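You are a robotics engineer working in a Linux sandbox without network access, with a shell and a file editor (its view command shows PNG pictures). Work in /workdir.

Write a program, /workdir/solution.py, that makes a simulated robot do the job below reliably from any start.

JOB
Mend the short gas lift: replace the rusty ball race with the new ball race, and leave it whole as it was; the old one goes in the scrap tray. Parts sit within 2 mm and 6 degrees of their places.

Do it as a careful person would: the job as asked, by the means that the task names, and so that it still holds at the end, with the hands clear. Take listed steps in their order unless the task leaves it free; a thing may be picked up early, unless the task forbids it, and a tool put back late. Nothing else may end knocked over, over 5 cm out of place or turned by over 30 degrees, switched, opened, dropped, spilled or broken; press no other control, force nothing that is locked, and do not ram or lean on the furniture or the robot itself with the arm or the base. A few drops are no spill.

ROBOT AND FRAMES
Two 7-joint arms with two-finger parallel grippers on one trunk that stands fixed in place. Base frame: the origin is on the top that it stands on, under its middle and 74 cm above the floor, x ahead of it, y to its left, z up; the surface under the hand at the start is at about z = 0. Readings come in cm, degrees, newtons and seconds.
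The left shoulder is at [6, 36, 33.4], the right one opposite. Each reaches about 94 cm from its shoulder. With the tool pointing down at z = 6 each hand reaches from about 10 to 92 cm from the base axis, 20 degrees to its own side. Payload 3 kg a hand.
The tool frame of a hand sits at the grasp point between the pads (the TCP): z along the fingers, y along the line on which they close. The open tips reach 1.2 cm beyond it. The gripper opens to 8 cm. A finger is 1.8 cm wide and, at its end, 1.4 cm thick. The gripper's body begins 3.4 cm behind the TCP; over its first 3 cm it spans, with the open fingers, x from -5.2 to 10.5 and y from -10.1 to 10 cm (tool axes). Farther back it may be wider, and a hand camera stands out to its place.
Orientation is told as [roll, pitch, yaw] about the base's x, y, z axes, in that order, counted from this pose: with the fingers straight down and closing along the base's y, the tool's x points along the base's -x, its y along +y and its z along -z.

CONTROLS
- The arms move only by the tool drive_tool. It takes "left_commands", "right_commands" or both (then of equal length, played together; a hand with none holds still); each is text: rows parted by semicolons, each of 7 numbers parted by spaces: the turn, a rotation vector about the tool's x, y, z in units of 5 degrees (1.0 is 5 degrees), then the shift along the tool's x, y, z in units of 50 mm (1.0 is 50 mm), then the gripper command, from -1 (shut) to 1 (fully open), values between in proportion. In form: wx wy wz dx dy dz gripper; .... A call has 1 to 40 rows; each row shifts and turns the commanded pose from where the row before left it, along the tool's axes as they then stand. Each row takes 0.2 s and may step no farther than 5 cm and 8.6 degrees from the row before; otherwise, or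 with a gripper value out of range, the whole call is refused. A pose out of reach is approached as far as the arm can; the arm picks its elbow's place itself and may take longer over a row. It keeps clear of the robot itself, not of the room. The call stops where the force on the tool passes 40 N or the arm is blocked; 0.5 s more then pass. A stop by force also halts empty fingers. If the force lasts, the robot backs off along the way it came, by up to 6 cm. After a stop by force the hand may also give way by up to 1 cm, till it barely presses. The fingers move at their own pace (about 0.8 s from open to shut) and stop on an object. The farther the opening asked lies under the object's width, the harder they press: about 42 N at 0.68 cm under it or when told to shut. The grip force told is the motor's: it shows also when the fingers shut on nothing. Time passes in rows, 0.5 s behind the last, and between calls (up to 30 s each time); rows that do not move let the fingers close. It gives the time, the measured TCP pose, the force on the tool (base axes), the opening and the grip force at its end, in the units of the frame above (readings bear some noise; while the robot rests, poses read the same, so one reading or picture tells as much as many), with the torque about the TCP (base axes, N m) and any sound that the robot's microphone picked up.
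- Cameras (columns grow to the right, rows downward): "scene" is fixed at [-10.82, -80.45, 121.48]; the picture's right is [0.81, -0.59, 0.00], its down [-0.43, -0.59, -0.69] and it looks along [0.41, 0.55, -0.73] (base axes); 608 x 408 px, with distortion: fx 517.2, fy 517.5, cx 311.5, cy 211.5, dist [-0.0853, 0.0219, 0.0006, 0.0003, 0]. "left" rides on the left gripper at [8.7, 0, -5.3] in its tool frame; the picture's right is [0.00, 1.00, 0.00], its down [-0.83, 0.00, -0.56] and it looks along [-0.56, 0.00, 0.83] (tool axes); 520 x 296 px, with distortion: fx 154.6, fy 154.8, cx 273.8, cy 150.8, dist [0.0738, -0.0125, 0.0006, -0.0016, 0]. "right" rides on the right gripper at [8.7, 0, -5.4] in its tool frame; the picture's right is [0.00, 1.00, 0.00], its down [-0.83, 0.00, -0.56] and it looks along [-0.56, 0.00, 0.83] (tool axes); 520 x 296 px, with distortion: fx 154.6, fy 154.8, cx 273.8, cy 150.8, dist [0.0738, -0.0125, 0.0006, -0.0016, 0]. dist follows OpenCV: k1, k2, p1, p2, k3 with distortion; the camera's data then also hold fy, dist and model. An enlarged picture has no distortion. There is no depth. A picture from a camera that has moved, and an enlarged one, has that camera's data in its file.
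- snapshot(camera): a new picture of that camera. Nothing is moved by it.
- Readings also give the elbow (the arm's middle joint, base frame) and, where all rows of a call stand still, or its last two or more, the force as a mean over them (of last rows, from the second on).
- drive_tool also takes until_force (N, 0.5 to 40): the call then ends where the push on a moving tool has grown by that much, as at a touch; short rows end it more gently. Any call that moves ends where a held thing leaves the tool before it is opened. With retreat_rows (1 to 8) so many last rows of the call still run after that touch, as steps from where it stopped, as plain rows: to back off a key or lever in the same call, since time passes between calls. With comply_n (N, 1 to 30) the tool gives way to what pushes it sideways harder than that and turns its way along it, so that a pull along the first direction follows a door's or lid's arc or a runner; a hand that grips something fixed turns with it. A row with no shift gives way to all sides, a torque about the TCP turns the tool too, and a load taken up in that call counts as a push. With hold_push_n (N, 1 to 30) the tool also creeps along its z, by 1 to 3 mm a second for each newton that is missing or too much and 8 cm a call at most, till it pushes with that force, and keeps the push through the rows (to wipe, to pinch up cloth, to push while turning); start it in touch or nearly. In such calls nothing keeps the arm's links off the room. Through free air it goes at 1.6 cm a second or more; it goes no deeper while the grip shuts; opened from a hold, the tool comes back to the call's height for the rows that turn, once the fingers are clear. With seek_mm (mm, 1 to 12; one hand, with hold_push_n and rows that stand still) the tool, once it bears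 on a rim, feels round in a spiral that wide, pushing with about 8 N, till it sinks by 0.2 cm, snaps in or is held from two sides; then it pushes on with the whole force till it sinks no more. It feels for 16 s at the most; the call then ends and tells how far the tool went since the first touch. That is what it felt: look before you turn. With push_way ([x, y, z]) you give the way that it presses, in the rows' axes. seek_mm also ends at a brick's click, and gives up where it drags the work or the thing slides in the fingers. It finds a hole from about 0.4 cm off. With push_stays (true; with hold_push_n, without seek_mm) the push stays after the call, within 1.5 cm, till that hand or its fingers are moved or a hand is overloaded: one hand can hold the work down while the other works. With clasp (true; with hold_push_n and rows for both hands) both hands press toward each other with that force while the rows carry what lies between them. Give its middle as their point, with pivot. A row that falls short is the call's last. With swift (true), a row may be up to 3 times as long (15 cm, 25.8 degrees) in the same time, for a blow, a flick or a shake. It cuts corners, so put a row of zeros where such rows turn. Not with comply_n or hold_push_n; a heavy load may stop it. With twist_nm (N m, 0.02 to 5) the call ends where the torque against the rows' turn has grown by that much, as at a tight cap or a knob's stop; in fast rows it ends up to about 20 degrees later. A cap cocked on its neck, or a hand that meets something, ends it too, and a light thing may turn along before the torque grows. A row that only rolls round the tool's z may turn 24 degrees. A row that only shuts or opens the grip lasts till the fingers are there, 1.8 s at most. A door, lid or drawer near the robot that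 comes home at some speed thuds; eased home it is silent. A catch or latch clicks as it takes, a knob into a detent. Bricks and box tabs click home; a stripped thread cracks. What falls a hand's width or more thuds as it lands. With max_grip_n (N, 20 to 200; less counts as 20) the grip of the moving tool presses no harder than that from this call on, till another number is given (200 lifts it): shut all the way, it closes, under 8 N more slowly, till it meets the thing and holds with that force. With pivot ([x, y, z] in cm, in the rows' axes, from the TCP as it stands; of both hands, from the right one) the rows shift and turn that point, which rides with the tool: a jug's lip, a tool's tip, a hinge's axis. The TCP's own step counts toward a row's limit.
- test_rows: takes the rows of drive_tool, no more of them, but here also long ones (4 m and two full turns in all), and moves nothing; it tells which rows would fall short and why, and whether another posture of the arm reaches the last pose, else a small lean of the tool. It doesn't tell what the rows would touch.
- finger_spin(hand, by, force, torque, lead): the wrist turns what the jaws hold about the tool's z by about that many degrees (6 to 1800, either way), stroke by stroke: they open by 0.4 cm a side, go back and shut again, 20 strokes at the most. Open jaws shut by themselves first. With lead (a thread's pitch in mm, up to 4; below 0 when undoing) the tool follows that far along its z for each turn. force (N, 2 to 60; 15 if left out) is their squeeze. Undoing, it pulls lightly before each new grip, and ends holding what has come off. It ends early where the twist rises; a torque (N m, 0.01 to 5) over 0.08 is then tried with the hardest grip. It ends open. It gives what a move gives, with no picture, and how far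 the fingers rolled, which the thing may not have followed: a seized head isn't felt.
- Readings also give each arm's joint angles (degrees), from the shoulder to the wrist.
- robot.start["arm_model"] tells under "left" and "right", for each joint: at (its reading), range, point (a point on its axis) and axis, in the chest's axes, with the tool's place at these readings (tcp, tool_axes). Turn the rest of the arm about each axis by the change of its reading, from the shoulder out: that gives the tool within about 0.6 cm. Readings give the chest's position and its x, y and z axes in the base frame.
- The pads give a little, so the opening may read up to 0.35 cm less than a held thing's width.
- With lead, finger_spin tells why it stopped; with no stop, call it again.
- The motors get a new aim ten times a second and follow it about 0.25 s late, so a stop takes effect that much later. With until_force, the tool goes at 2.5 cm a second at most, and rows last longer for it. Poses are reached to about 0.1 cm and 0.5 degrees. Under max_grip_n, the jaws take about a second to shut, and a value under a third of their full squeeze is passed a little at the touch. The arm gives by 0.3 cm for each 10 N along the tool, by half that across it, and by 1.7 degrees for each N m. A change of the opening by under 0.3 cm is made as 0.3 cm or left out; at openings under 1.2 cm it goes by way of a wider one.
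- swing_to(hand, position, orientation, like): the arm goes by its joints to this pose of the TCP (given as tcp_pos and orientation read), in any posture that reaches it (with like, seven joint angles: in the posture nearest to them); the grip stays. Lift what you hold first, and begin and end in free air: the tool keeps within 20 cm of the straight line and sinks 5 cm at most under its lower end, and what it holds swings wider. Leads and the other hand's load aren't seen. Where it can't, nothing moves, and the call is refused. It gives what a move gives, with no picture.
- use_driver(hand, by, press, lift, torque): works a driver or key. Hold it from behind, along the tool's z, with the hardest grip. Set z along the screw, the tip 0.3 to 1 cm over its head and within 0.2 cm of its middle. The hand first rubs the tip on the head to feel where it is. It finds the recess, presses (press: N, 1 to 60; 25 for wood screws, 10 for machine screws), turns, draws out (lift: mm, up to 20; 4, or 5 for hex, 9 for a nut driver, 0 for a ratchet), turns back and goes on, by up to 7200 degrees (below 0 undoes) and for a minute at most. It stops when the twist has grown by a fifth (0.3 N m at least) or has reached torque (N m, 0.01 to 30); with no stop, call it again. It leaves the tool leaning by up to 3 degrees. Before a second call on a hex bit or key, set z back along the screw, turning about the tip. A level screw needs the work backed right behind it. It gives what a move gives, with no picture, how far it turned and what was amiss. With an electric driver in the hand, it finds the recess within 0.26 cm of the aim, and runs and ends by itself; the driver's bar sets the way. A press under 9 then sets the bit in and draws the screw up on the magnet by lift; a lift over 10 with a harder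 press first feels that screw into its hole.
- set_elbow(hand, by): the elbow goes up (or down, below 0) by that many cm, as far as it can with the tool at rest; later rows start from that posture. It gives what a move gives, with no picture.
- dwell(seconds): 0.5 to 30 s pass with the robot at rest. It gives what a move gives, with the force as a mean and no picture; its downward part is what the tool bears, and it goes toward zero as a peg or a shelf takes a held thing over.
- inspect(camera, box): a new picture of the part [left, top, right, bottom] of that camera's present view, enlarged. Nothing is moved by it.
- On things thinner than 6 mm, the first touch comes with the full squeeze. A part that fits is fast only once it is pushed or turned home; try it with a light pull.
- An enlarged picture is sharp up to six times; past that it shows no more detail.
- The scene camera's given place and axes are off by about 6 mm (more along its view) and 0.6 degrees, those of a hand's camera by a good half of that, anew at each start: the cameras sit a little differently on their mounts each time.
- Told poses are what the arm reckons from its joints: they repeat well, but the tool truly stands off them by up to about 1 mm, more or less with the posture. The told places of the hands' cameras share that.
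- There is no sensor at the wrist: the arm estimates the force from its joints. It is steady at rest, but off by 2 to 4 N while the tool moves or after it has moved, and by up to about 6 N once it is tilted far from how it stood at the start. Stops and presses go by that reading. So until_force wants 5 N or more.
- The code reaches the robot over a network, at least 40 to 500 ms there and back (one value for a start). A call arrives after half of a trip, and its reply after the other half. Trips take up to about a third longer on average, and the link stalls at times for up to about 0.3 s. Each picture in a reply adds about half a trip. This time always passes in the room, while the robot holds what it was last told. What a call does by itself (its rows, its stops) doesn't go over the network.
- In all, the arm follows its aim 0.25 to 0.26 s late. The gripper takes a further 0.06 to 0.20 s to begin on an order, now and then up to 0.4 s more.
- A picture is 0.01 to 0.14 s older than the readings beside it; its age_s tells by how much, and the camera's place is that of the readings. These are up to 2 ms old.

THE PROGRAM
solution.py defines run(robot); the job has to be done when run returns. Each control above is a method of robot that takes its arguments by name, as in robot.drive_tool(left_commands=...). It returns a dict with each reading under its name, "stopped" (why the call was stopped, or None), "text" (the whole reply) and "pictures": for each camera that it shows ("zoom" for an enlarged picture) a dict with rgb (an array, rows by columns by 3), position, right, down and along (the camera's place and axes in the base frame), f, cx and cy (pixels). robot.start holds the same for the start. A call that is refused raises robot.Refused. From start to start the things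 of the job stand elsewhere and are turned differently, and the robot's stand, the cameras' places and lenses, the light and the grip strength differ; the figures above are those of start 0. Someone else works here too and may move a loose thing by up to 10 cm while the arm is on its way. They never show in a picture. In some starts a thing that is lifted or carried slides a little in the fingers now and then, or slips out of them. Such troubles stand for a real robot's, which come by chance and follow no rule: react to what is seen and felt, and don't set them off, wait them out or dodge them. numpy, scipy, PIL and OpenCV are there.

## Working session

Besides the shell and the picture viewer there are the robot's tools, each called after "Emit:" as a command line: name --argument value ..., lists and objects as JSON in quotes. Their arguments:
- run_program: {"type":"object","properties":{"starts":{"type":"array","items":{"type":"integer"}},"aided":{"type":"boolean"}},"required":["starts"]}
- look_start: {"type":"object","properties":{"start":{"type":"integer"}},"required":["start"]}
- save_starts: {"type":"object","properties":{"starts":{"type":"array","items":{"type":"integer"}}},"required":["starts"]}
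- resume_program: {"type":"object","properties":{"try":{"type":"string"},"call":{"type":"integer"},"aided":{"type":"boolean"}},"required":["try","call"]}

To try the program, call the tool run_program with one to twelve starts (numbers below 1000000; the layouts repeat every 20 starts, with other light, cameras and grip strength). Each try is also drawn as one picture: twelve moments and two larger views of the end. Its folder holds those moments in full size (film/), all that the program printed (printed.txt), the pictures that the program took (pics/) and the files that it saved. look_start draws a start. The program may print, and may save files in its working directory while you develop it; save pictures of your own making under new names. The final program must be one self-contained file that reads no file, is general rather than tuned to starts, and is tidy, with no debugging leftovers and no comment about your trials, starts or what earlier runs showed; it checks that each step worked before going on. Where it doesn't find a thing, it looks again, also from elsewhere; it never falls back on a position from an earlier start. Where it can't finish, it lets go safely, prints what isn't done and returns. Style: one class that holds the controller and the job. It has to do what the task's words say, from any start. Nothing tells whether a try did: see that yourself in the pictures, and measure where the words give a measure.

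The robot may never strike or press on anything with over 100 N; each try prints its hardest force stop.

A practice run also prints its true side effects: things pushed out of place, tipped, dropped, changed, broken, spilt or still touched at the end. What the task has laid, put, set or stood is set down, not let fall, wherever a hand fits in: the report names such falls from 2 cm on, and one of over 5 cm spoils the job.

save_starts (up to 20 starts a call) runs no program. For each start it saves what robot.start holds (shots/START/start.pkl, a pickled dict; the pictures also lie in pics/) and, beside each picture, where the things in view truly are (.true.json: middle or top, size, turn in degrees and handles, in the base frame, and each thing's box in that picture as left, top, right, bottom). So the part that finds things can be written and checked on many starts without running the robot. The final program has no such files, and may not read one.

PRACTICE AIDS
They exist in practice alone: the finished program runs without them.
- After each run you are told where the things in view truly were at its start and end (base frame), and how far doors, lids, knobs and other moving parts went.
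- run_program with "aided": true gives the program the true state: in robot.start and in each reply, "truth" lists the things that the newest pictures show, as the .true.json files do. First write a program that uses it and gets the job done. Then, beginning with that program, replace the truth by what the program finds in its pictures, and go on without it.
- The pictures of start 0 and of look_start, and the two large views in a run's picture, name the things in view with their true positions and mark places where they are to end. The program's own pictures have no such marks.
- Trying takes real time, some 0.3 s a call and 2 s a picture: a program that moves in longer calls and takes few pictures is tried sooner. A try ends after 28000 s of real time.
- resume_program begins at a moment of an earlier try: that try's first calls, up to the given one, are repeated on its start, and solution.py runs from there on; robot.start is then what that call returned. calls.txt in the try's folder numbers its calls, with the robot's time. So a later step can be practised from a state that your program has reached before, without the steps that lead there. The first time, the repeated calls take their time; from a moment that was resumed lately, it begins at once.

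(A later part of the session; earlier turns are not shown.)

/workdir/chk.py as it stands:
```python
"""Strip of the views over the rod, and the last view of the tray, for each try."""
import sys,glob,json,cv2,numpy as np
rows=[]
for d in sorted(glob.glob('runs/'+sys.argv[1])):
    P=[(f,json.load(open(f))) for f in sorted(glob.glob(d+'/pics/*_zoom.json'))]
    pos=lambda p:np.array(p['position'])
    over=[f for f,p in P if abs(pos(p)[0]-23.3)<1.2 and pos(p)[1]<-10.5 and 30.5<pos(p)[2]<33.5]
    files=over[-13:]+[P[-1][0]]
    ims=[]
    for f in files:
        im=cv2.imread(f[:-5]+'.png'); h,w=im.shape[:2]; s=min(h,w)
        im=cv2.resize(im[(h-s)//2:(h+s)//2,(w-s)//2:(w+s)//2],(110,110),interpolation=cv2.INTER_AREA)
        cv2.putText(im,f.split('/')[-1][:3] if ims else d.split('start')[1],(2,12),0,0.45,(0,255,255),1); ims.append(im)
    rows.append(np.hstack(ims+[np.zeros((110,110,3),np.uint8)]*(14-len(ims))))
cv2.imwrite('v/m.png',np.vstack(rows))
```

```bash
cd /workdir && cat solution.py
```

```text
"""Mends the short gas lift by swapping its rusty ball race for the new one.

The left hand takes the lift apart from the top, parks the parts on the kit's board,
puts the rusty race in the scrap tray and builds the lift up again on the new race.
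Things are found by fitting their known outlines to the hand camera's pictures.
Lengths are in cm, angles in degrees and forces in newtons.
"""

from collections import namedtuple
from itertools import product
from types import SimpleNamespace

import cv2
import numpy as np
from scipy.optimize import least_squares
from scipy.spatial.transform import Rotation

UP = np.array([0.0, 0.0, 1.0])
DOWNWARD = np.diag([-1.0, 1.0, -1.0])  # the tool's axes, as columns, with the fingers down
TIP = 1.2  # from the TCP to the fingertips
FINGER_WIDTH = 1.8
ROW_TIME = 0.2
JOINT_MARGINS = np.array([6, 6, 6, 3, 6, 6, 15])
OPEN_SPACE = np.array([60.0, 38.0])  # up to this x and y the hand can turn freely between the walls
RIGHT_HAND_REST = {"position": [24.0, -84.0, 48.0], "orientation": [0.0, 0.0, -60.0]}
LOOKOUTS = np.array([(26, -6), (28, 12), (27, -24), (44, -22), (44, -2), (44, 16), (40, 38),
                     (60, 38), (58, 12), (20, 3)], float)
LOOKOUT_HEIGHT = 44.0
RING_PLACE, TUBE_PLACE = (-6, 20, 0), (8, 36, 0)  # where parts are best parked, from the lift
CELL = 0.5  # of the map of the bench
BENCH = np.stack(np.meshgrid(np.arange(0, 80, CELL), np.arange(-80, 80, CELL), indexing="ij"), -1)

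# Points on the hand, in the tool's axes: its housing, the box behind it, the camera and the flange.
HAND_BODY = np.array([*product((-2.2, 0, 2.2), np.linspace(-10.2, 10.2, 15), (-3.4,)),
                      *product((-3.1, 3.1), np.linspace(-10.2, 10.2, 15), (-9,)),
                      *product((-5.2, -3.8), (-1.7, 0, 1.7), (-4.7, -8.4)),
                      *product((8, 9.8), (-1.5, 0, 1.5), (-4.8,)),
                      *product((5, 7, 9, 11.2), (-1.5, 0, 1.5), (-7,)),
                      *product((-4.5, 0, 4.5), (-4, -2, 0, 2, 4, 6.5, 9), (-11.2, -16))])

# Points on a finger: how far out from the jaw's face, and along the tool's z.
FINGER_OUTLINE = ((0.2, TIP), (1.4, TIP), (2, -0.7), (2.8, -2.3))

# Edges of a finger pad as the hand camera sees them: tool axes, y counted from the jaw's face.
PAD_EDGES = (((1.09, 0.81, -0.59), (1.09, 0.81, 0.61)),
             ((0.99, 0.68, -0.69), (-0.47, 0.68, -0.69)),
             ((-0.57, 0.08, -0.69), (-0.57, 0.6, -0.69)))

# Colours: lowest and highest log brightness, log red over green and log blue over green.
RED = ((3.2, 0.45, -0.4), (5.3, 1.5, 0.15))
BLUE = ((3.3, -1.0, 0.08), (5.6, -0.1, 0.8))
RUST = ((3.0, 0.17, -0.65), (5.0, 0.66, -0.12))
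BRASS = ((3.9, -0.08, -0.75), (5.6, 0.22, -0.25))
GLARE = ((5.1, -0.15, -0.35), (5.6, 0.12, 0.1))
PALE = ((3.9, -0.17, -0.3), (5.6, 0.14, 0.12))
BLACK = ((2.0, -0.2, -0.3), (4.45, 0.17, 0.2))
SLATE = ((3.0, -0.22, -0.17), (5.1, 0.1, 0.3))
WOOD = ((4.5, 0.0, -0.5), (5.6, 0.25, -0.18))

# profile: (radius, height) corners from foot to top; hole: radius of the hole in its top;
# seat: height of its foot over the rod's tip when it is in place;
# grip: height of the fingertips over its foot when it is taken off the rod.
Part = namedtuple("Part", "name profile hole colour seat grip")
LOWER_WASHER = Part("lower thrust washer", ((1.25, 0), (1.25, 0.3)), 0.45, PALE, -3.2, 0.09)
OLD_RACE = Part("rusty ball race", ((1.25, 0.075), (1.25, 0.4), (1.22, 0.425)), 0, RUST, -2.9, 0.15)
NEW_RACE = Part("new ball race", ((1.25, 0.075), (1.25, 0.425)), 0.45, BLUE, -2.9, 0.15)
UPPER_WASHER = LOWER_WASHER._replace(name="upper thrust washer", seat=-2.4)
TUBE = Part("outer tube", ((2.5, 0), (2.48, 6), (2.32, 9.7), (2.15, 10)), 0.47, BLACK, -11.8, 7.9)
NYLON_WASHER = Part("nylon washer", ((1.7, 0), (1.7, 0.3)), 0.45, PALE, -1.8, 0.06)
END_WASHER = Part("end washer", ((1.4, 0), (1.4, 0.4)), 0.45, BRASS + GLARE, -1.5, 0.12)
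CAP = Part("retaining cap", ((1.2, 0), (1.2, 1.37), (1.07, 1.5)), 0, RED, -1.03, 0.2)
TRAY = Part("scrap tray", ((6, 0), (6, 2.5)), 0, SLATE, None, None)
TRAY_WIDTH = 9.0
TRAY_FLOOR = 0.4
LIFT_HEIGHT = 21.4  # from the board to the rod's tip
CLAMP_RADIUS, CLAMP_HEIGHT = 3.5, 6.1  # of the block that holds the lift, over the board
BOARD_AHEAD = 15.0  # the board ends within this distance ahead of the lift
BULKY = (TUBE, TRAY)
OVER_RACE = [UPPER_WASHER, TUBE, NYLON_WASHER, END_WASHER, CAP]
WORN = [LOWER_WASHER, OLD_RACE] + OVER_RACE
MENDED = [LOWER_WASHER, NEW_RACE] + OVER_RACE


class GasLiftJob:
    """Drives the robot, reads its pictures and does the job."""

    def __init__(self, robot):
        self.robot = robot
        self.troubles = (RuntimeError, ValueError, robot.Refused)
        self.readings = dict(robot.start)
        self.aim, self.aim_axes = self.tool_pose()
        self.opening = 8.0
        self.mount_turn, self.mount_shift = np.eye(3), np.zeros(3)
        self.rod_tip = None
        self.rod_sightings = []
        self.places = {}  # the last seen pose of each thing that is off the rod
        self.held = None
        self.failed_poses = []  # where picking up or putting down has not worked
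        self.scrapped = self.snapped = False
        self.floor = self.relief = None  # heights of the bench, bare and with what stands on it

    # ------------------------------------------------------------------ arm

    def call(self, control, **arguments):
        """Works one of the robot's controls, keeps the readings and listens for the cap's snap."""
        reply = getattr(self.robot, control)(**arguments)
        self.readings.update(reply)
        self.snapped |= "snap" in reply["text"]
        return reply

    @staticmethod
    def pose_in(readings):
        """The left TCP and the tool's axes, as columns, in a set of readings."""
        turn = Rotation.from_euler("xyz", readings["left_orientation"], degrees=True)
        return np.array(readings["left_tcp_pos"], float), turn.as_matrix() @ DOWNWARD

    def tool_pose(self):
        return self.pose_in(self.readings)

    def drive(self, rows, **options):
        """Plays rows, each a turn and a shift in the tool's axes."""
        grip = self.opening / 4 - 1
        text = ";".join(" ".join(f"{value:.5f}" for value in (*np.divide(row, 5), grip))
                        for row in rows)
        reply = self.call("drive_tool", left_commands=text, **options)
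        if reply["stopped"]:
            self.aim, self.aim_axes = self.tool_pose()
        return reply

    def move(self, position, speed=8.0, guard=None):
        """Moves in a straight line; False if it fell short, as at a push of `guard`."""
        options = {"until_force": guard} if guard else {}
        start, axes = self.aim, self.aim_axes
        way = position - start
        count = int(np.linalg.norm(way) / (speed * ROW_TIME)) + 1
        for done in range(0, count, 40):
            rows = [np.r_[0, 0, 0, way @ axes / count]] * min(40, count - done)
            stopped = self.drive(rows, **options)["stopped"]
            if stopped and "row's line" in stopped:
                self.aim = start + way * ((self.aim - start) @ way) / (way @ way)
                self.aim_axes = axes
            if stopped:
                return False
        self.aim = start + way
        if np.linalg.norm(self.tool_pose()[0] - self.aim) < 1.8:
            return True
        self.aim, self.aim_axes = self.tool_pose()
        return False

    def move_to_height(self, height, **options):
        return self.move(np.r_[self.aim[:2], height], **options)

    def set_opening(self, opening):
        self.opening = opening
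        self.drive([np.zeros(6)])

    def arm_pose(self, angles):
        """The TCP, the tool's axes and each joint's point and axis at these joint angles."""
        model = self.robot.start["arm_model"]["left"]
        turn = np.array(self.robot.start["chest axes"]).T
        shift = np.array(self.robot.start["chest position"])
        changes = np.subtract(angles, model["at"])[:, None] * model["axis"]
        steps = Rotation.from_rotvec(changes, degrees=True).as_matrix()
        joints = []
        for step, point, axis in zip(steps, model["point"], model["axis"]):
            joints.append((turn @ point + shift, turn @ axis))
            shift = shift + turn @ (point - step @ point)
            turn = turn @ step
        return turn @ model["tcp"] + shift, turn @ np.array(model["tool_axes"]).T, joints

    def posture(self, position, axes):
        """Elbow-up joint angles for a pose, or None if it is out of reach."""
        def error(angles):
            tcp, tool, _ = self.arm_pose(angles)
            twist = Rotation.from_matrix(tool.T @ axes).as_rotvec()
            return np.r_[tcp - position, 20 * twist, 0.01 * angles[2]]

        model = self.robot.start["arm_model"]["left"]
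        low, high = np.transpose(model["range"]) + [JOINT_MARGINS, -JOINT_MARGINS]
        reach = np.subtract(position, model["point"][0])
        heading = -np.degrees(np.arctan2(reach[1], reach[0]))
        roll = heading + np.degrees(np.arctan2(-axes[0, 1], axes[1, 1]))
        middle = (low[6] + high[6]) / 2
        guess = [heading, 15, 0, 110, 0, 70, (roll - middle + 180) % 360 - 180 + middle]
        guess = np.clip(guess, low + 1, high - 1)
        fit = least_squares(error, guess, bounds=(low, high), max_nfev=30)
        return fit.x if np.linalg.norm(fit.fun[:6]) < 0.3 and abs(fit.x[2]) < 10 else None

    def swing(self, position, axes=DOWNWARD):
        """Goes by the joints to a pose in free air; False if it did not get there."""
        angles = self.posture(position, axes)
        if angles is None:
            return False
        orientation = Rotation.from_matrix(axes @ DOWNWARD).as_euler("xyz", degrees=True).tolist()
        for preference in ({"like": angles.tolist()}, {}):
            try:
                reply = self.call("swing_to", hand="left", position=position.tolist(),
                                  orientation=orientation, **preference)
            except self.robot.Refused:
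                continue
            if reply["stopped"]:
                self.aim, self.aim_axes = self.tool_pose()
            else:
                self.aim, self.aim_axes = position, axes
            return not reply["stopped"]
        return False

    def stow_right_hand(self):
        angles = self.readings["right_joint angles"]
        if self.call("swing_to", hand="right", like=angles, **RIGHT_HAND_REST)["stopped"]:
            raise RuntimeError("the right hand could not be moved out of the way")

    def travel_height(self, axes):
        """The TCP's height at which the hand passes over the lift, turning to `axes` on the way."""
        hanging = TIP + (self.held.grip if self.held else 0)
        turning = np.abs(axes - self.aim_axes).max() > 0.2 or axes[2, 2] > -0.95
        return self.rod_tip[2] + 3 + hanging + 10 * turning

    def travel(self, point, axes=DOWNWARD):
        """Rises and goes over a point, or as near as the walls allow; False if it fell short."""
        height = self.travel_height(axes)
        risen, target = (
            np.r_[np.minimum(place[:2], OPEN_SPACE + 20 * np.minimum(tool[:2, 2], 0)), height]
            for place, tool in ((self.aim, self.aim_axes), (point, axes)))
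        if self.aim[2] < height - 0.5:
            lifted = self.move_to_height(min(self.aim[2] + 2, height), speed=5)
            if not (lifted and self.move(risen, speed=15)):
                return False
        there = np.allclose(target, self.aim, atol=0.25) and np.allclose(axes, self.aim_axes)
        return there or self.swing(target, axes)

    # ------------------------------------------------------------- pictures

    def look(self, centre=None, radius=None):
        """An enlarged picture of a ball of space, or else of all that the hand camera sees."""
        lens = self.robot.start["pictures"]["left"]
        size = np.array(lens["rgb"].shape[1::-1])
        low, high = np.zeros(2), size
        if centre is not None:
            spot = self.in_camera(centre)
            middle = lens["f"] * spot[:2] / spot[2] + [lens["cx"], lens["cy"]]
            half = max(lens["f"] * radius * np.linalg.norm(spot) / spot[2] ** 2, 24)
            low, high = np.clip(middle - half, 0, size - 48), np.clip(middle + half, 48, size)
        box = [int(value) for value in (*low, *high)]
        return self.develop(self.call("inspect", camera="left", box=box)["pictures"]["zoom"])

    def in_camera(self, point):
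        """A point in the hand camera's axes, as the hand stands now."""
        lens = self.robot.start["pictures"]["left"]
        (tcp, axes), (first_tcp, first_axes) = self.tool_pose(), self.pose_in(self.robot.start)
        sight = first_tcp + first_axes @ axes.T @ (point - tcp) - lens["position"]
        told_axes = [lens["right"], lens["down"], lens["along"]]
        return self.mount_turn @ told_axes @ sight + self.mount_shift

    def develop(self, picture):
        """A picture's true viewpoint with its maps of colour and edges."""
        axes = self.mount_turn @ [picture["right"], picture["down"], picture["along"]]
        rgb = cv2.GaussianBlur(picture["rgb"].astype(np.float32), (0, 0), 1.2)
        red, green, blue = cv2.split(np.log(rgb + 8))
        dx, dy = (cv2.Sobel(rgb, -1, *order, scale=1 / 160) for order in ((1, 0), (0, 1)))
        xx, xy, yy = (dx * dx).sum(2), (dx * dy).sum(2), (dy * dy).sum(2)
        grain = float(np.sqrt(np.median(xx + yy)))
        slants = np.dstack([xx - yy, 2 * xy]) / (xx + yy + (2.5 * grain + 0.02) ** 2)[..., None]
        return SimpleNamespace(
            eye=picture["position"] - self.mount_shift @ axes, axes=axes, f=picture["f"],
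            middle=np.array([picture["cx"], picture["cy"]]), size=np.array(red.shape[::-1]),
            colours=np.dstack([(red + green + blue) / 3, red - green, blue - green]),
            gradients=np.dstack([xx, xy, yy]), grain=grain,
            slants=cv2.GaussianBlur(slants, (0, 0), 2))

    @staticmethod
    def project(view, points):
        spots = (points - view.eye) @ view.axes.T
        return view.f * spots[..., :2] / np.maximum(spots[..., 2:], 0.1) + view.middle

    def in_frame(self, view, points):
        pixels = self.project(view, points)
        return np.all((pixels > 2) & (pixels < view.size - 3), axis=-1)

    @staticmethod
    def sample(image, pixels):
        """An image's values at a table of pixels; zero outside it."""
        return cv2.remap(image, pixels.astype(np.float32), None, cv2.INTER_LINEAR)

    @staticmethod
    def is_colour(colours, colour):
        return np.any([np.all((colours >= low) & (colours <= high), axis=-1)
                       for low, high in zip(colour[::2], colour[1::2])], axis=0)

    # --------------------------------------------------------------- shapes

    @staticmethod
    def straight_edges(edges, spacing):
        """Points and tangents along straight edges, which are given by their ends."""
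        points, tangents = [], []
        for start, end in np.array(edges, float):
< truncated lines 297-882 >
...d(self, radius, grips, next_grips, lift):
        """Sets the held part down by one of the grips, where the next grip will have room too."""
        options = [[(axes, reach + lift * UP) for axes, reach, _ in pair]
                   for pair in zip(grips, next_grips)]
        if not any(self.put_away(radius, options) or not self.held for _ in range(4)):
            raise RuntimeError(f"the {self.held.name} could not be set down")

    def free_ring(self, part):
        """Picks up a ring that is hemmed in or lies askew, and lays it in the open."""
        pose, opening = self.places[part], self.width(part) + 0.8
        grips = [grip for along in (0, 0.5, -0.5) for grip in self.top_grips(part, 0, along)]
        for lean in (20, -20, 40, -30, 50, -35, -42, 60):
            grips += self.top_grips(part, lean)
        across_rim = [grip for grip in grips if abs(grip[0][:, 1] @ pose.axis) < 0.2]
        best = self.roomiest(pose.centre, across_rim, opening)
        if best is None:
            raise RuntimeError(f"the hand cannot get to the {part.name}")
        axes, reach, lean = best
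        if self.pick_up(part, axes, reach, opening, hidden=True):
            grips, next_grips = self.top_grips(part, np.clip(lean, -25, 45)), self.top_grips(part)
            self.shift_held(self.width(part) / 2 + 1.3, grips, next_grips, self.height(part) / 2)

    def roll_tube(self):
        """Rolls the fallen tube toward the open bench with the shut fingertips."""
        pose = self.places[TUBE]
        across = np.cross(UP, pose.axis) / np.hypot(*pose.axis[:2])
        astray = pose.centre - self.rod_tip - TUBE_PLACE
        ways = sorted((across, -across), key=lambda way: way @ astray)
        poses = []
        for way, along, lean, flip in product(ways, (0, 3.5, -3.5), (20, 35, 45), (-1, 1)):
            axes = self.leaning(UP, way, lean)
            touch = self.width(TUBE) / 2 * UP - 0.6 * way + along * pose.axis
            poses.append((axes * [flip, flip, 1], touch - axes @ [-FINGER_WIDTH / 2, 0, TIP], way))
        best = abs(pose.axis[2]) < 0.7 and self.roomiest(pose.centre, poses, 0)
        if not best:
            raise RuntimeError(f"the hand cannot get to the {TUBE.name}")
        axes, reach, way = best
        self.set_opening(0)
        if self.close_in(TUBE, axes, reach):
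            self.move(self.places[TUBE].centre + reach - 0.8 * UP, speed=1, guard=6)
            self.move(self.aim + 6 * way, speed=12)
            self.places[TUBE].centre += 6 * way
        else:
            self.failed_poses.append((pose.centre + reach, axes))

    def tube_grip(self, axis, side, end, lean):
        """The tool's axes, and the TCP from the tube's centre, to grip it leaning toward an end."""
        along = 3.0 * end if lean else 0
        return self.leaning(side, end * axis, lean), along * axis + 0.5 * side, lean

    def tube_grips(self, axis):
        """The ways to take the tube from a side, those from which it can be stood up first."""
        if abs(axis[2]) > 0.7:
            end = np.sign(axis[2])
            return [self.tube_grip(end * UP, side, end, 45) for side in self.headings(30)]
        over = (UP - axis[2] * axis) / np.hypot(*axis[:2])
        sides = Rotation.from_rotvec(np.outer((0, 20, -20), axis), degrees=True).apply(over)
        return [self.tube_grip(axis, side, end, lean)
                for end, lean in ((1, 45), (1, 0), (-1, 0), (-1, 45)) for side in sides]

    def turn_tube(self):
        """Brings a fallen or hemmed-in tube a step nearer to standing free on its open end."""
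        pose, half = self.places[TUBE], self.height(TUBE) / 2
        best = self.roomiest(pose.centre, self.tube_grips(pose.axis), 7)
        if best is None:
            return self.roll_tube()
        axes, reach, lean = best
        if not self.pick_up(TUBE, axes, reach, 7):
            return
        end = -np.sign(axes[:, 0] @ self.places[TUBE].axis)
        if (end, lean) == (1, 45):
            sides = self.headings(30)
            self.shift_held(3.3, [self.tube_grip(UP, side, 1, 45) for side in sides],
                            self.top_grips(TUBE)[:1] * len(sides), half)
        else:
            grips, next_grips = ([self.tube_grip(axis, UP, *way) for axis in self.headings(30)]
                                 for way in ((end, lean), (1, 45)))
            self.shift_held(half + 1, grips, next_grips, self.width(TUBE) / 2)

    def fetch(self, part):
        """Finds a loose part and picks it up upright, with the hand turned so that it has room."""
        opening = self.width(part) + 1.2
        for _ in range(16):
            pose = self.find(part)
            self.travel(pose.centre)
            self.survey(part)
            grips = self.top_grips(part) if pose.axis[2] > 0.9 else []
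            best = self.roomiest(pose.centre, grips, opening, np.inf if part is TUBE else 1.5)
            if best:
                return self.pick_up(part, *best[:2], opening)
            if part is TUBE:
                self.turn_tube()
            else:
                self.free_ring(part)
        raise RuntimeError(f"the {part.name} could not be picked up")

    def repark(self, part):
        """Moves a loose part to a spot where it is out of the way."""
        if not any(self.fetch(part) and self.park() for _ in range(4)):
            raise RuntimeError(f"the {part.name} could not be parked")

    # -------------------------------------------------------------- the rod

    def take_off(self, part, trim):
        """Grips the uppermost part, `trim` higher than usual, and lifts it off the rod."""
        self.set_opening(self.width(part) + 1.2)
        target = self.rod_tip + (part.seat + part.grip + trim + TIP) * UP
        if self.grasp(part, target):
            self.move_to_height(target[2] + 2.15, speed=1.5 if part is CAP else 4)
            if part is TUBE:
                self.rock()
            self.move_to_height(self.travel_height(DOWNWARD) + (3.5 if part is TUBE else 0))
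        return self.holding()

    def came_alone(self):
        """Whether what lay under the part that was just lifted is still on the rod."""
        stack = WORN[:WORN.index(self.held)]
        return self.top_part(stack)[0] in (len(stack), 0)

    def sweep_rod(self):
        """Runs the nearly shut fingers down the rod, so that a ring that hangs on it drops."""
        self.set_opening(1.4)
        if self.travel(self.rod_tip):
            self.feel_down(self.seated(LOWER_WASHER) + TIP * UP)

    def rock(self):
        """Rocks the half-lifted tube a little, so that a washer clinging in it stays behind."""
        rows = [np.r_[angle, 0, 0, 0, 0, 0] for angle in (1.25, 1.25, -2.5, -2.5, 1.25, 1.25)]
        self.drive(rows, pivot=[0, 0, 8.5])

    def held_offset(self):
        """The held part's centre from the TCP, in line with its hole; None if it is too crooked."""
        part, tcp = self.held, self.tool_pose()[0]
        centre = tcp - self.upright_reach(part) + self.height(part) / 2 * UP
        sags, leans = ((0, 1, 2), (0, 3, -3)) if part is TUBE else ((0,), (0, 10, -10))
        guesses = [(centre - sag * UP, Rotation.from_euler("y", lean, degrees=True).apply(UP))
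                   for sag, lean in product(sags, leans)]
        pose = self.examine(part, guesses, 1.2, 0.8 if part is TUBE else 0.3, loose=True)
        if not pose or np.degrees(np.arccos(pose.axis[2])) > (2 if part is TUBE else 12):
            return None
        to_hole = self.height(part) / (2 if part is TUBE else -2)
        return pose.centre + to_hole * (pose.axis - UP) - tcp

    def thread(self):
        """Lowers the held part over the rod onto its seat and lets go of it there."""
        part, self.snapped = self.held, False
        for _ in range(3):
            offset = self.held_offset() if self.travel(self.rod_tip) and self.holding() else None
            if offset is None:
                return False
            target = self.seated(part) - offset
            self.move(np.r_[target[:2], target[2] - part.seat + 0.8], speed=4)
            if self.slide_down(target):
                if part is CAP:
                    self.press_home()
                self.release(self.width(part) + 1.2)
                self.back_off()
                self.places.pop(part, None)
                return True
        return False

    def slide_down(self, target):
        """Pushes the held part down the rod, harder each time it sticks; True once it is seated."""
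        for force in (6, 9, 12, 15):
            self.move(target - 0.5 * UP, speed=2.5 if self.held is TUBE else 1.5, guard=force)
            if not self.holding():
                return False
            if self.tool_pose()[0][2] < target[2] + 0.3:
                return True
            if self.readings["left_wrist_force"][2] > 8:  # wedged: more force would spring it out
                return False
        return False

    def press_home(self):
        """Presses the cap down until it is heard to snap on."""
        for force in (14, 20, 25, 30):
            if not self.snapped:
                self.drive([np.zeros(6)] * 6, hold_push_n=force)

    def back_off(self):
        self.move_to_height(self.aim[2] + 3.5, speed=5)
        self.aim = self.tool_pose()[0]

    # -------------------------------------------------------------- the job

    def get_ready(self):
        """Clears the way and makes sure that all is at hand before the lift is touched."""
        self.stow_right_hand()
        self.find_lift()
        self.find(NEW_RACE)
        self.find(TRAY)

    def remove(self, part):
        """Takes the uppermost part off the rod and, unless it is the rusty race, parks it."""
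        trim = 0
        for attempt in range(6):
            if not self.take_off(part, trim):
                trim -= 0.05
            elif attempt < 3 and not self.came_alone():
                print(f"More than the {part.name} came off the rod; putting it back.")
                self.thread()
                trim += 0.07
            if self.holding() and (part is OLD_RACE or self.park()):
                return
            if self.read_stack(WORN)[0] is not part:
                if part is TUBE:
                    self.repark(TUBE)
                return
        raise RuntimeError(f"the {part.name} could not be taken off the rod")

    def strip(self):
        """Takes everything over the lower thrust washer off the rod, ending with the rusty race."""
        for part in WORN[:0:-1]:
            top, pose = self.read_stack(WORN)
            if top is part:
                self.rod_sightings.append(self.rod_tip + pose.centre - self.seated(part))
                self.rod_tip = np.median(self.rod_sightings, axis=0)
                self.remove(part)
            elif (part, top) == (UPPER_WASHER, OLD_RACE):
                print(f"The {part.name} has gone with the tube; uncovering it.")
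                self.expect(part, self.places[TUBE].centre - self.height(TUBE) / 2 * UP)
                self.repark(TUBE)
            else:
                raise RuntimeError(f"the {top.name} is uppermost, not the {part.name}")

    def in_tray(self):
        """Looks whether the rusty race lies in the tray."""
        race, tray = self.find(OLD_RACE), self.find(TRAY)
        offset = race.centre - tray.centre
        return (abs(offset @ tray.axis) < self.width(TRAY) / 2 - 1
                and abs(offset @ np.cross(UP, tray.axis)) < TRAY_WIDTH / 2 - 1)

    def lay_in_tray(self):
        """Lays the held rusty race in the tray's middle, the fingers opening along its length."""
        tray = self.find(TRAY)
        self.survey(TRAY)
        floor = (TRAY_FLOOR - self.height(TRAY) / 2) * UP
        reach, opening = floor + self.upright_reach(OLD_RACE), self.width(OLD_RACE) + 1
        poses = [(self.leaning(UP, heading, 0), reach) for heading in self.headings(15)
                 if abs(heading @ tray.axis) < 0.5]
        best = self.roomiest(tray.centre, poses, opening)
        if best is None:
            raise RuntimeError("the hand cannot get into the tray")
        axes = best[0]
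        if not self.close_in(TRAY, axes, reach):
            self.failed_poses.append((tray.centre + reach, axes))
        elif self.holding() and self.set_down(self.places[TRAY].centre + reach):
            self.expect(OLD_RACE, self.places[TRAY].centre + floor)
            self.scrapped = True

    def scrap(self):
        """Sees to it that the rusty race is set down in the scrap tray and lies there."""
        for attempt in range(10):
            if self.holding():
                self.lay_in_tray()
            elif not self.scrapped and self.read_stack(WORN)[0] is OLD_RACE:
                self.remove(OLD_RACE)
            elif self.in_tray() and (self.scrapped or attempt > 4):
                return
            else:
                self.fetch(OLD_RACE)
        raise RuntimeError("the rusty race could not be laid in the tray")

    def build(self):
        """Puts the new race and all that belongs over it on the rod."""
        for _ in range(24):
            top, _ = self.read_stack(MENDED)
            if top is CAP:
                return
            if self.fetch(MENDED[MENDED.index(top) + 1]) and not self.thread():
                if self.holding():
                    self.park()
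                else:
                    self.sweep_rod()
        raise RuntimeError("the lift could not be put together")

    def secure_cap(self):
        """Presses the cap on with the fingertips if it has not been heard to snap on yet."""
        if not self.snapped:
            self.sweep_rod()
            self.press_home()
            self.back_off()
        if not self.snapped:
            raise RuntimeError("the cap was not heard to snap on")

    def withdraw(self):
        """Sets down whatever is still held and takes the hand clear of the work."""
        try:
            if self.holding():
                self.park()
        except self.troubles:
            self.move_to_height(0, speed=2.5, guard=6)
            self.release(8)
        self.move_to_height(LOOKOUT_HEIGHT)

    def run(self):
        """Works through the steps and tells which of them are done."""
        steps = [("find the lift, the new race and the tray", self.get_ready),
                 ("take the lift apart", self.strip),
                 ("put the rusty race in the scrap tray", self.scrap),
                 ("put the lift together with the new race", self.build),
                 ("press the cap home", self.secure_cap),
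                 ("check that the rusty race is still in the tray", self.scrap)]
        try:
            while steps:
                steps[0][1]()
                print(f"Done: {steps.pop(0)[0]}.")
        except self.troubles as trouble:
            print(f"Stopping: {trouble}.")
            for name, _ in steps:
                print(f"Not done: {name}.")
        self.withdraw()


def run(robot):
    GasLiftJob(robot).run()
```

```bash
cd /workdir && python chk.py '051*' && cat runs/051_start3000/calls.txt | head -150; cat runs/051_start3000/printed.txt; ls runs/051_start3000
```

```text
1 2.2 s swing_to
2 3.8 s swing_to
3 5.4 s drive_tool
4 5.5 s inspect
5 5.7 s inspect
6 7.4 s drive_tool
7 7.5 s inspect
8 7.7 s inspect
9 8.1 s inspect
10 8.4 s inspect
11 10.1 s swing_to
12 10.2 s inspect
13 10.4 s inspect
14 10.7 s inspect
15 12.7 s inspect
16 16.0 s swing_to
17 16.1 s inspect
18 17.9 s drive_tool
19 18.7 s drive_tool
20 20.7 s drive_tool
21 22.0 s drive_tool
22 23.0 s drive_tool
23 25.2 s drive_tool
24 26.2 s drive_tool
25 26.3 s inspect
26 26.8 s inspect
27 28.9 s swing_to
28 32.3 s drive_tool
29 35.3 s drive_tool
30 36.3 s drive_tool
31 37.9 s drive_tool
32 38.0 s inspect
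33 39.5 s drive_tool
34 41.3 s drive_tool
35 43.4 s swing_to
36 43.5 s inspect
37 44.8 s drive_tool
38 45.6 s drive_tool
39 47.9 s drive_tool
40 49.1 s drive_tool
41 50.3 s drive_tool
42 51.5 s drive_tool
43 52.5 s drive_tool
44 52.6 s inspect
45 53.1 s inspect
46 55.5 s swing_to
47 59.1 s drive_tool
48 62.1 s drive_tool
49 63.5 s drive_tool
50 65.1 s drive_tool
51 65.2 s inspect
52 66.9 s drive_tool
53 68.7 s drive_tool
54 70.9 s swing_to
55 71.0 s inspect
56 72.5 s drive_tool
57 73.3 s drive_tool
58 75.7 s drive_tool
59 76.9 s drive_tool
60 77.9 s drive_tool
61 79.1 s drive_tool
62 80.1 s drive_tool
63 80.2 s inspect
64 80.5 s inspect
65 83.0 s swing_to
66 86.6 s drive_tool
67 89.5 s drive_tool
68 90.5 s drive_tool
69 92.2 s drive_tool
70 92.3 s inspect
71 93.7 s drive_tool
72 95.5 s drive_tool
73 97.8 s swing_to
74 97.9 s inspect
75 99.2 s drive_tool
76 100.0 s drive_tool
77 103.2 s drive_tool
78 104.4 s drive_tool
79 105.9 s drive_tool
80 107.1 s drive_tool
81 108.9 s drive_tool
82 111.8 s drive_tool
83 111.9 s inspect
84 113.0 s swing_to
85 113.1 s inspect
86 115.5 s swing_to
87 119.0 s drive_tool
88 124.4 s drive_tool
89 125.5 s drive_tool
90 127.1 s drive_tool
91 127.2 s inspect
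92 128.6 s drive_tool
93 130.0 s drive_tool
94 132.9 s swing_to
95 133.1 s inspect
96 134.6 s drive_tool
97 135.4 s drive_tool
98 138.0 s drive_tool
99 139.2 s drive_tool
100 141.0 s drive_tool
101 142.2 s drive_tool
102 143.4 s drive_tool
103 143.5 s inspect
104 143.8 s inspect
105 145.7 s swing_to
106 149.3 s drive_tool
107 152.4 s drive_tool
108 153.4 s drive_tool
109 155.1 s drive_tool
110 155.2 s inspect
111 156.5 s drive_tool
112 158.3 s drive_tool
113 160.1 s swing_to
114 160.2 s inspect
115 161.8 s drive_tool
116 162.6 s drive_tool
117 165.4 s drive_tool
118 166.6 s drive_tool
119 167.8 s drive_tool
120 169.0 s drive_tool
121 170.2 s drive_tool
122 170.4 s inspect
123 172.4 s swing_to
124 172.5 s inspect
125 172.8 s inspect
126 173.8 s swing_to
127 179.9 s drive_tool
128 180.0 s inspect
129 182.1 s drive_tool
130 185.0 s drive_tool
131 186.0 s drive_tool
132 187.6 s drive_tool
133 188.8 s drive_tool
134 190.6 s drive_tool
135 191.4 s swing_to
136 191.5 s inspect
137 191.8 s inspect
138 194.0 s swing_to
139 194.2 s inspect
140 196.1 s swing_to
141 196.2 s inspect
142 196.5 s inspect
143 198.0 s drive_tool
144 204.5 s drive_tool
145 204.6 s inspect
146 207.9 s drive_tool
147 208.1 s inspect
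148 209.2 s drive_tool
149 210.8 s drive_tool
150 212.0 s drive_tool
Done: find the lift, the new race and the tray.
Done: take the lift apart.
Done: put the rusty race in the scrap tray.
Done: put the lift together with the new race.
Done: press the cap home.
Done: check that the rusty race is still in the tray.
calls.txt
film
film.png
pics
printed.txt
solution.py
```

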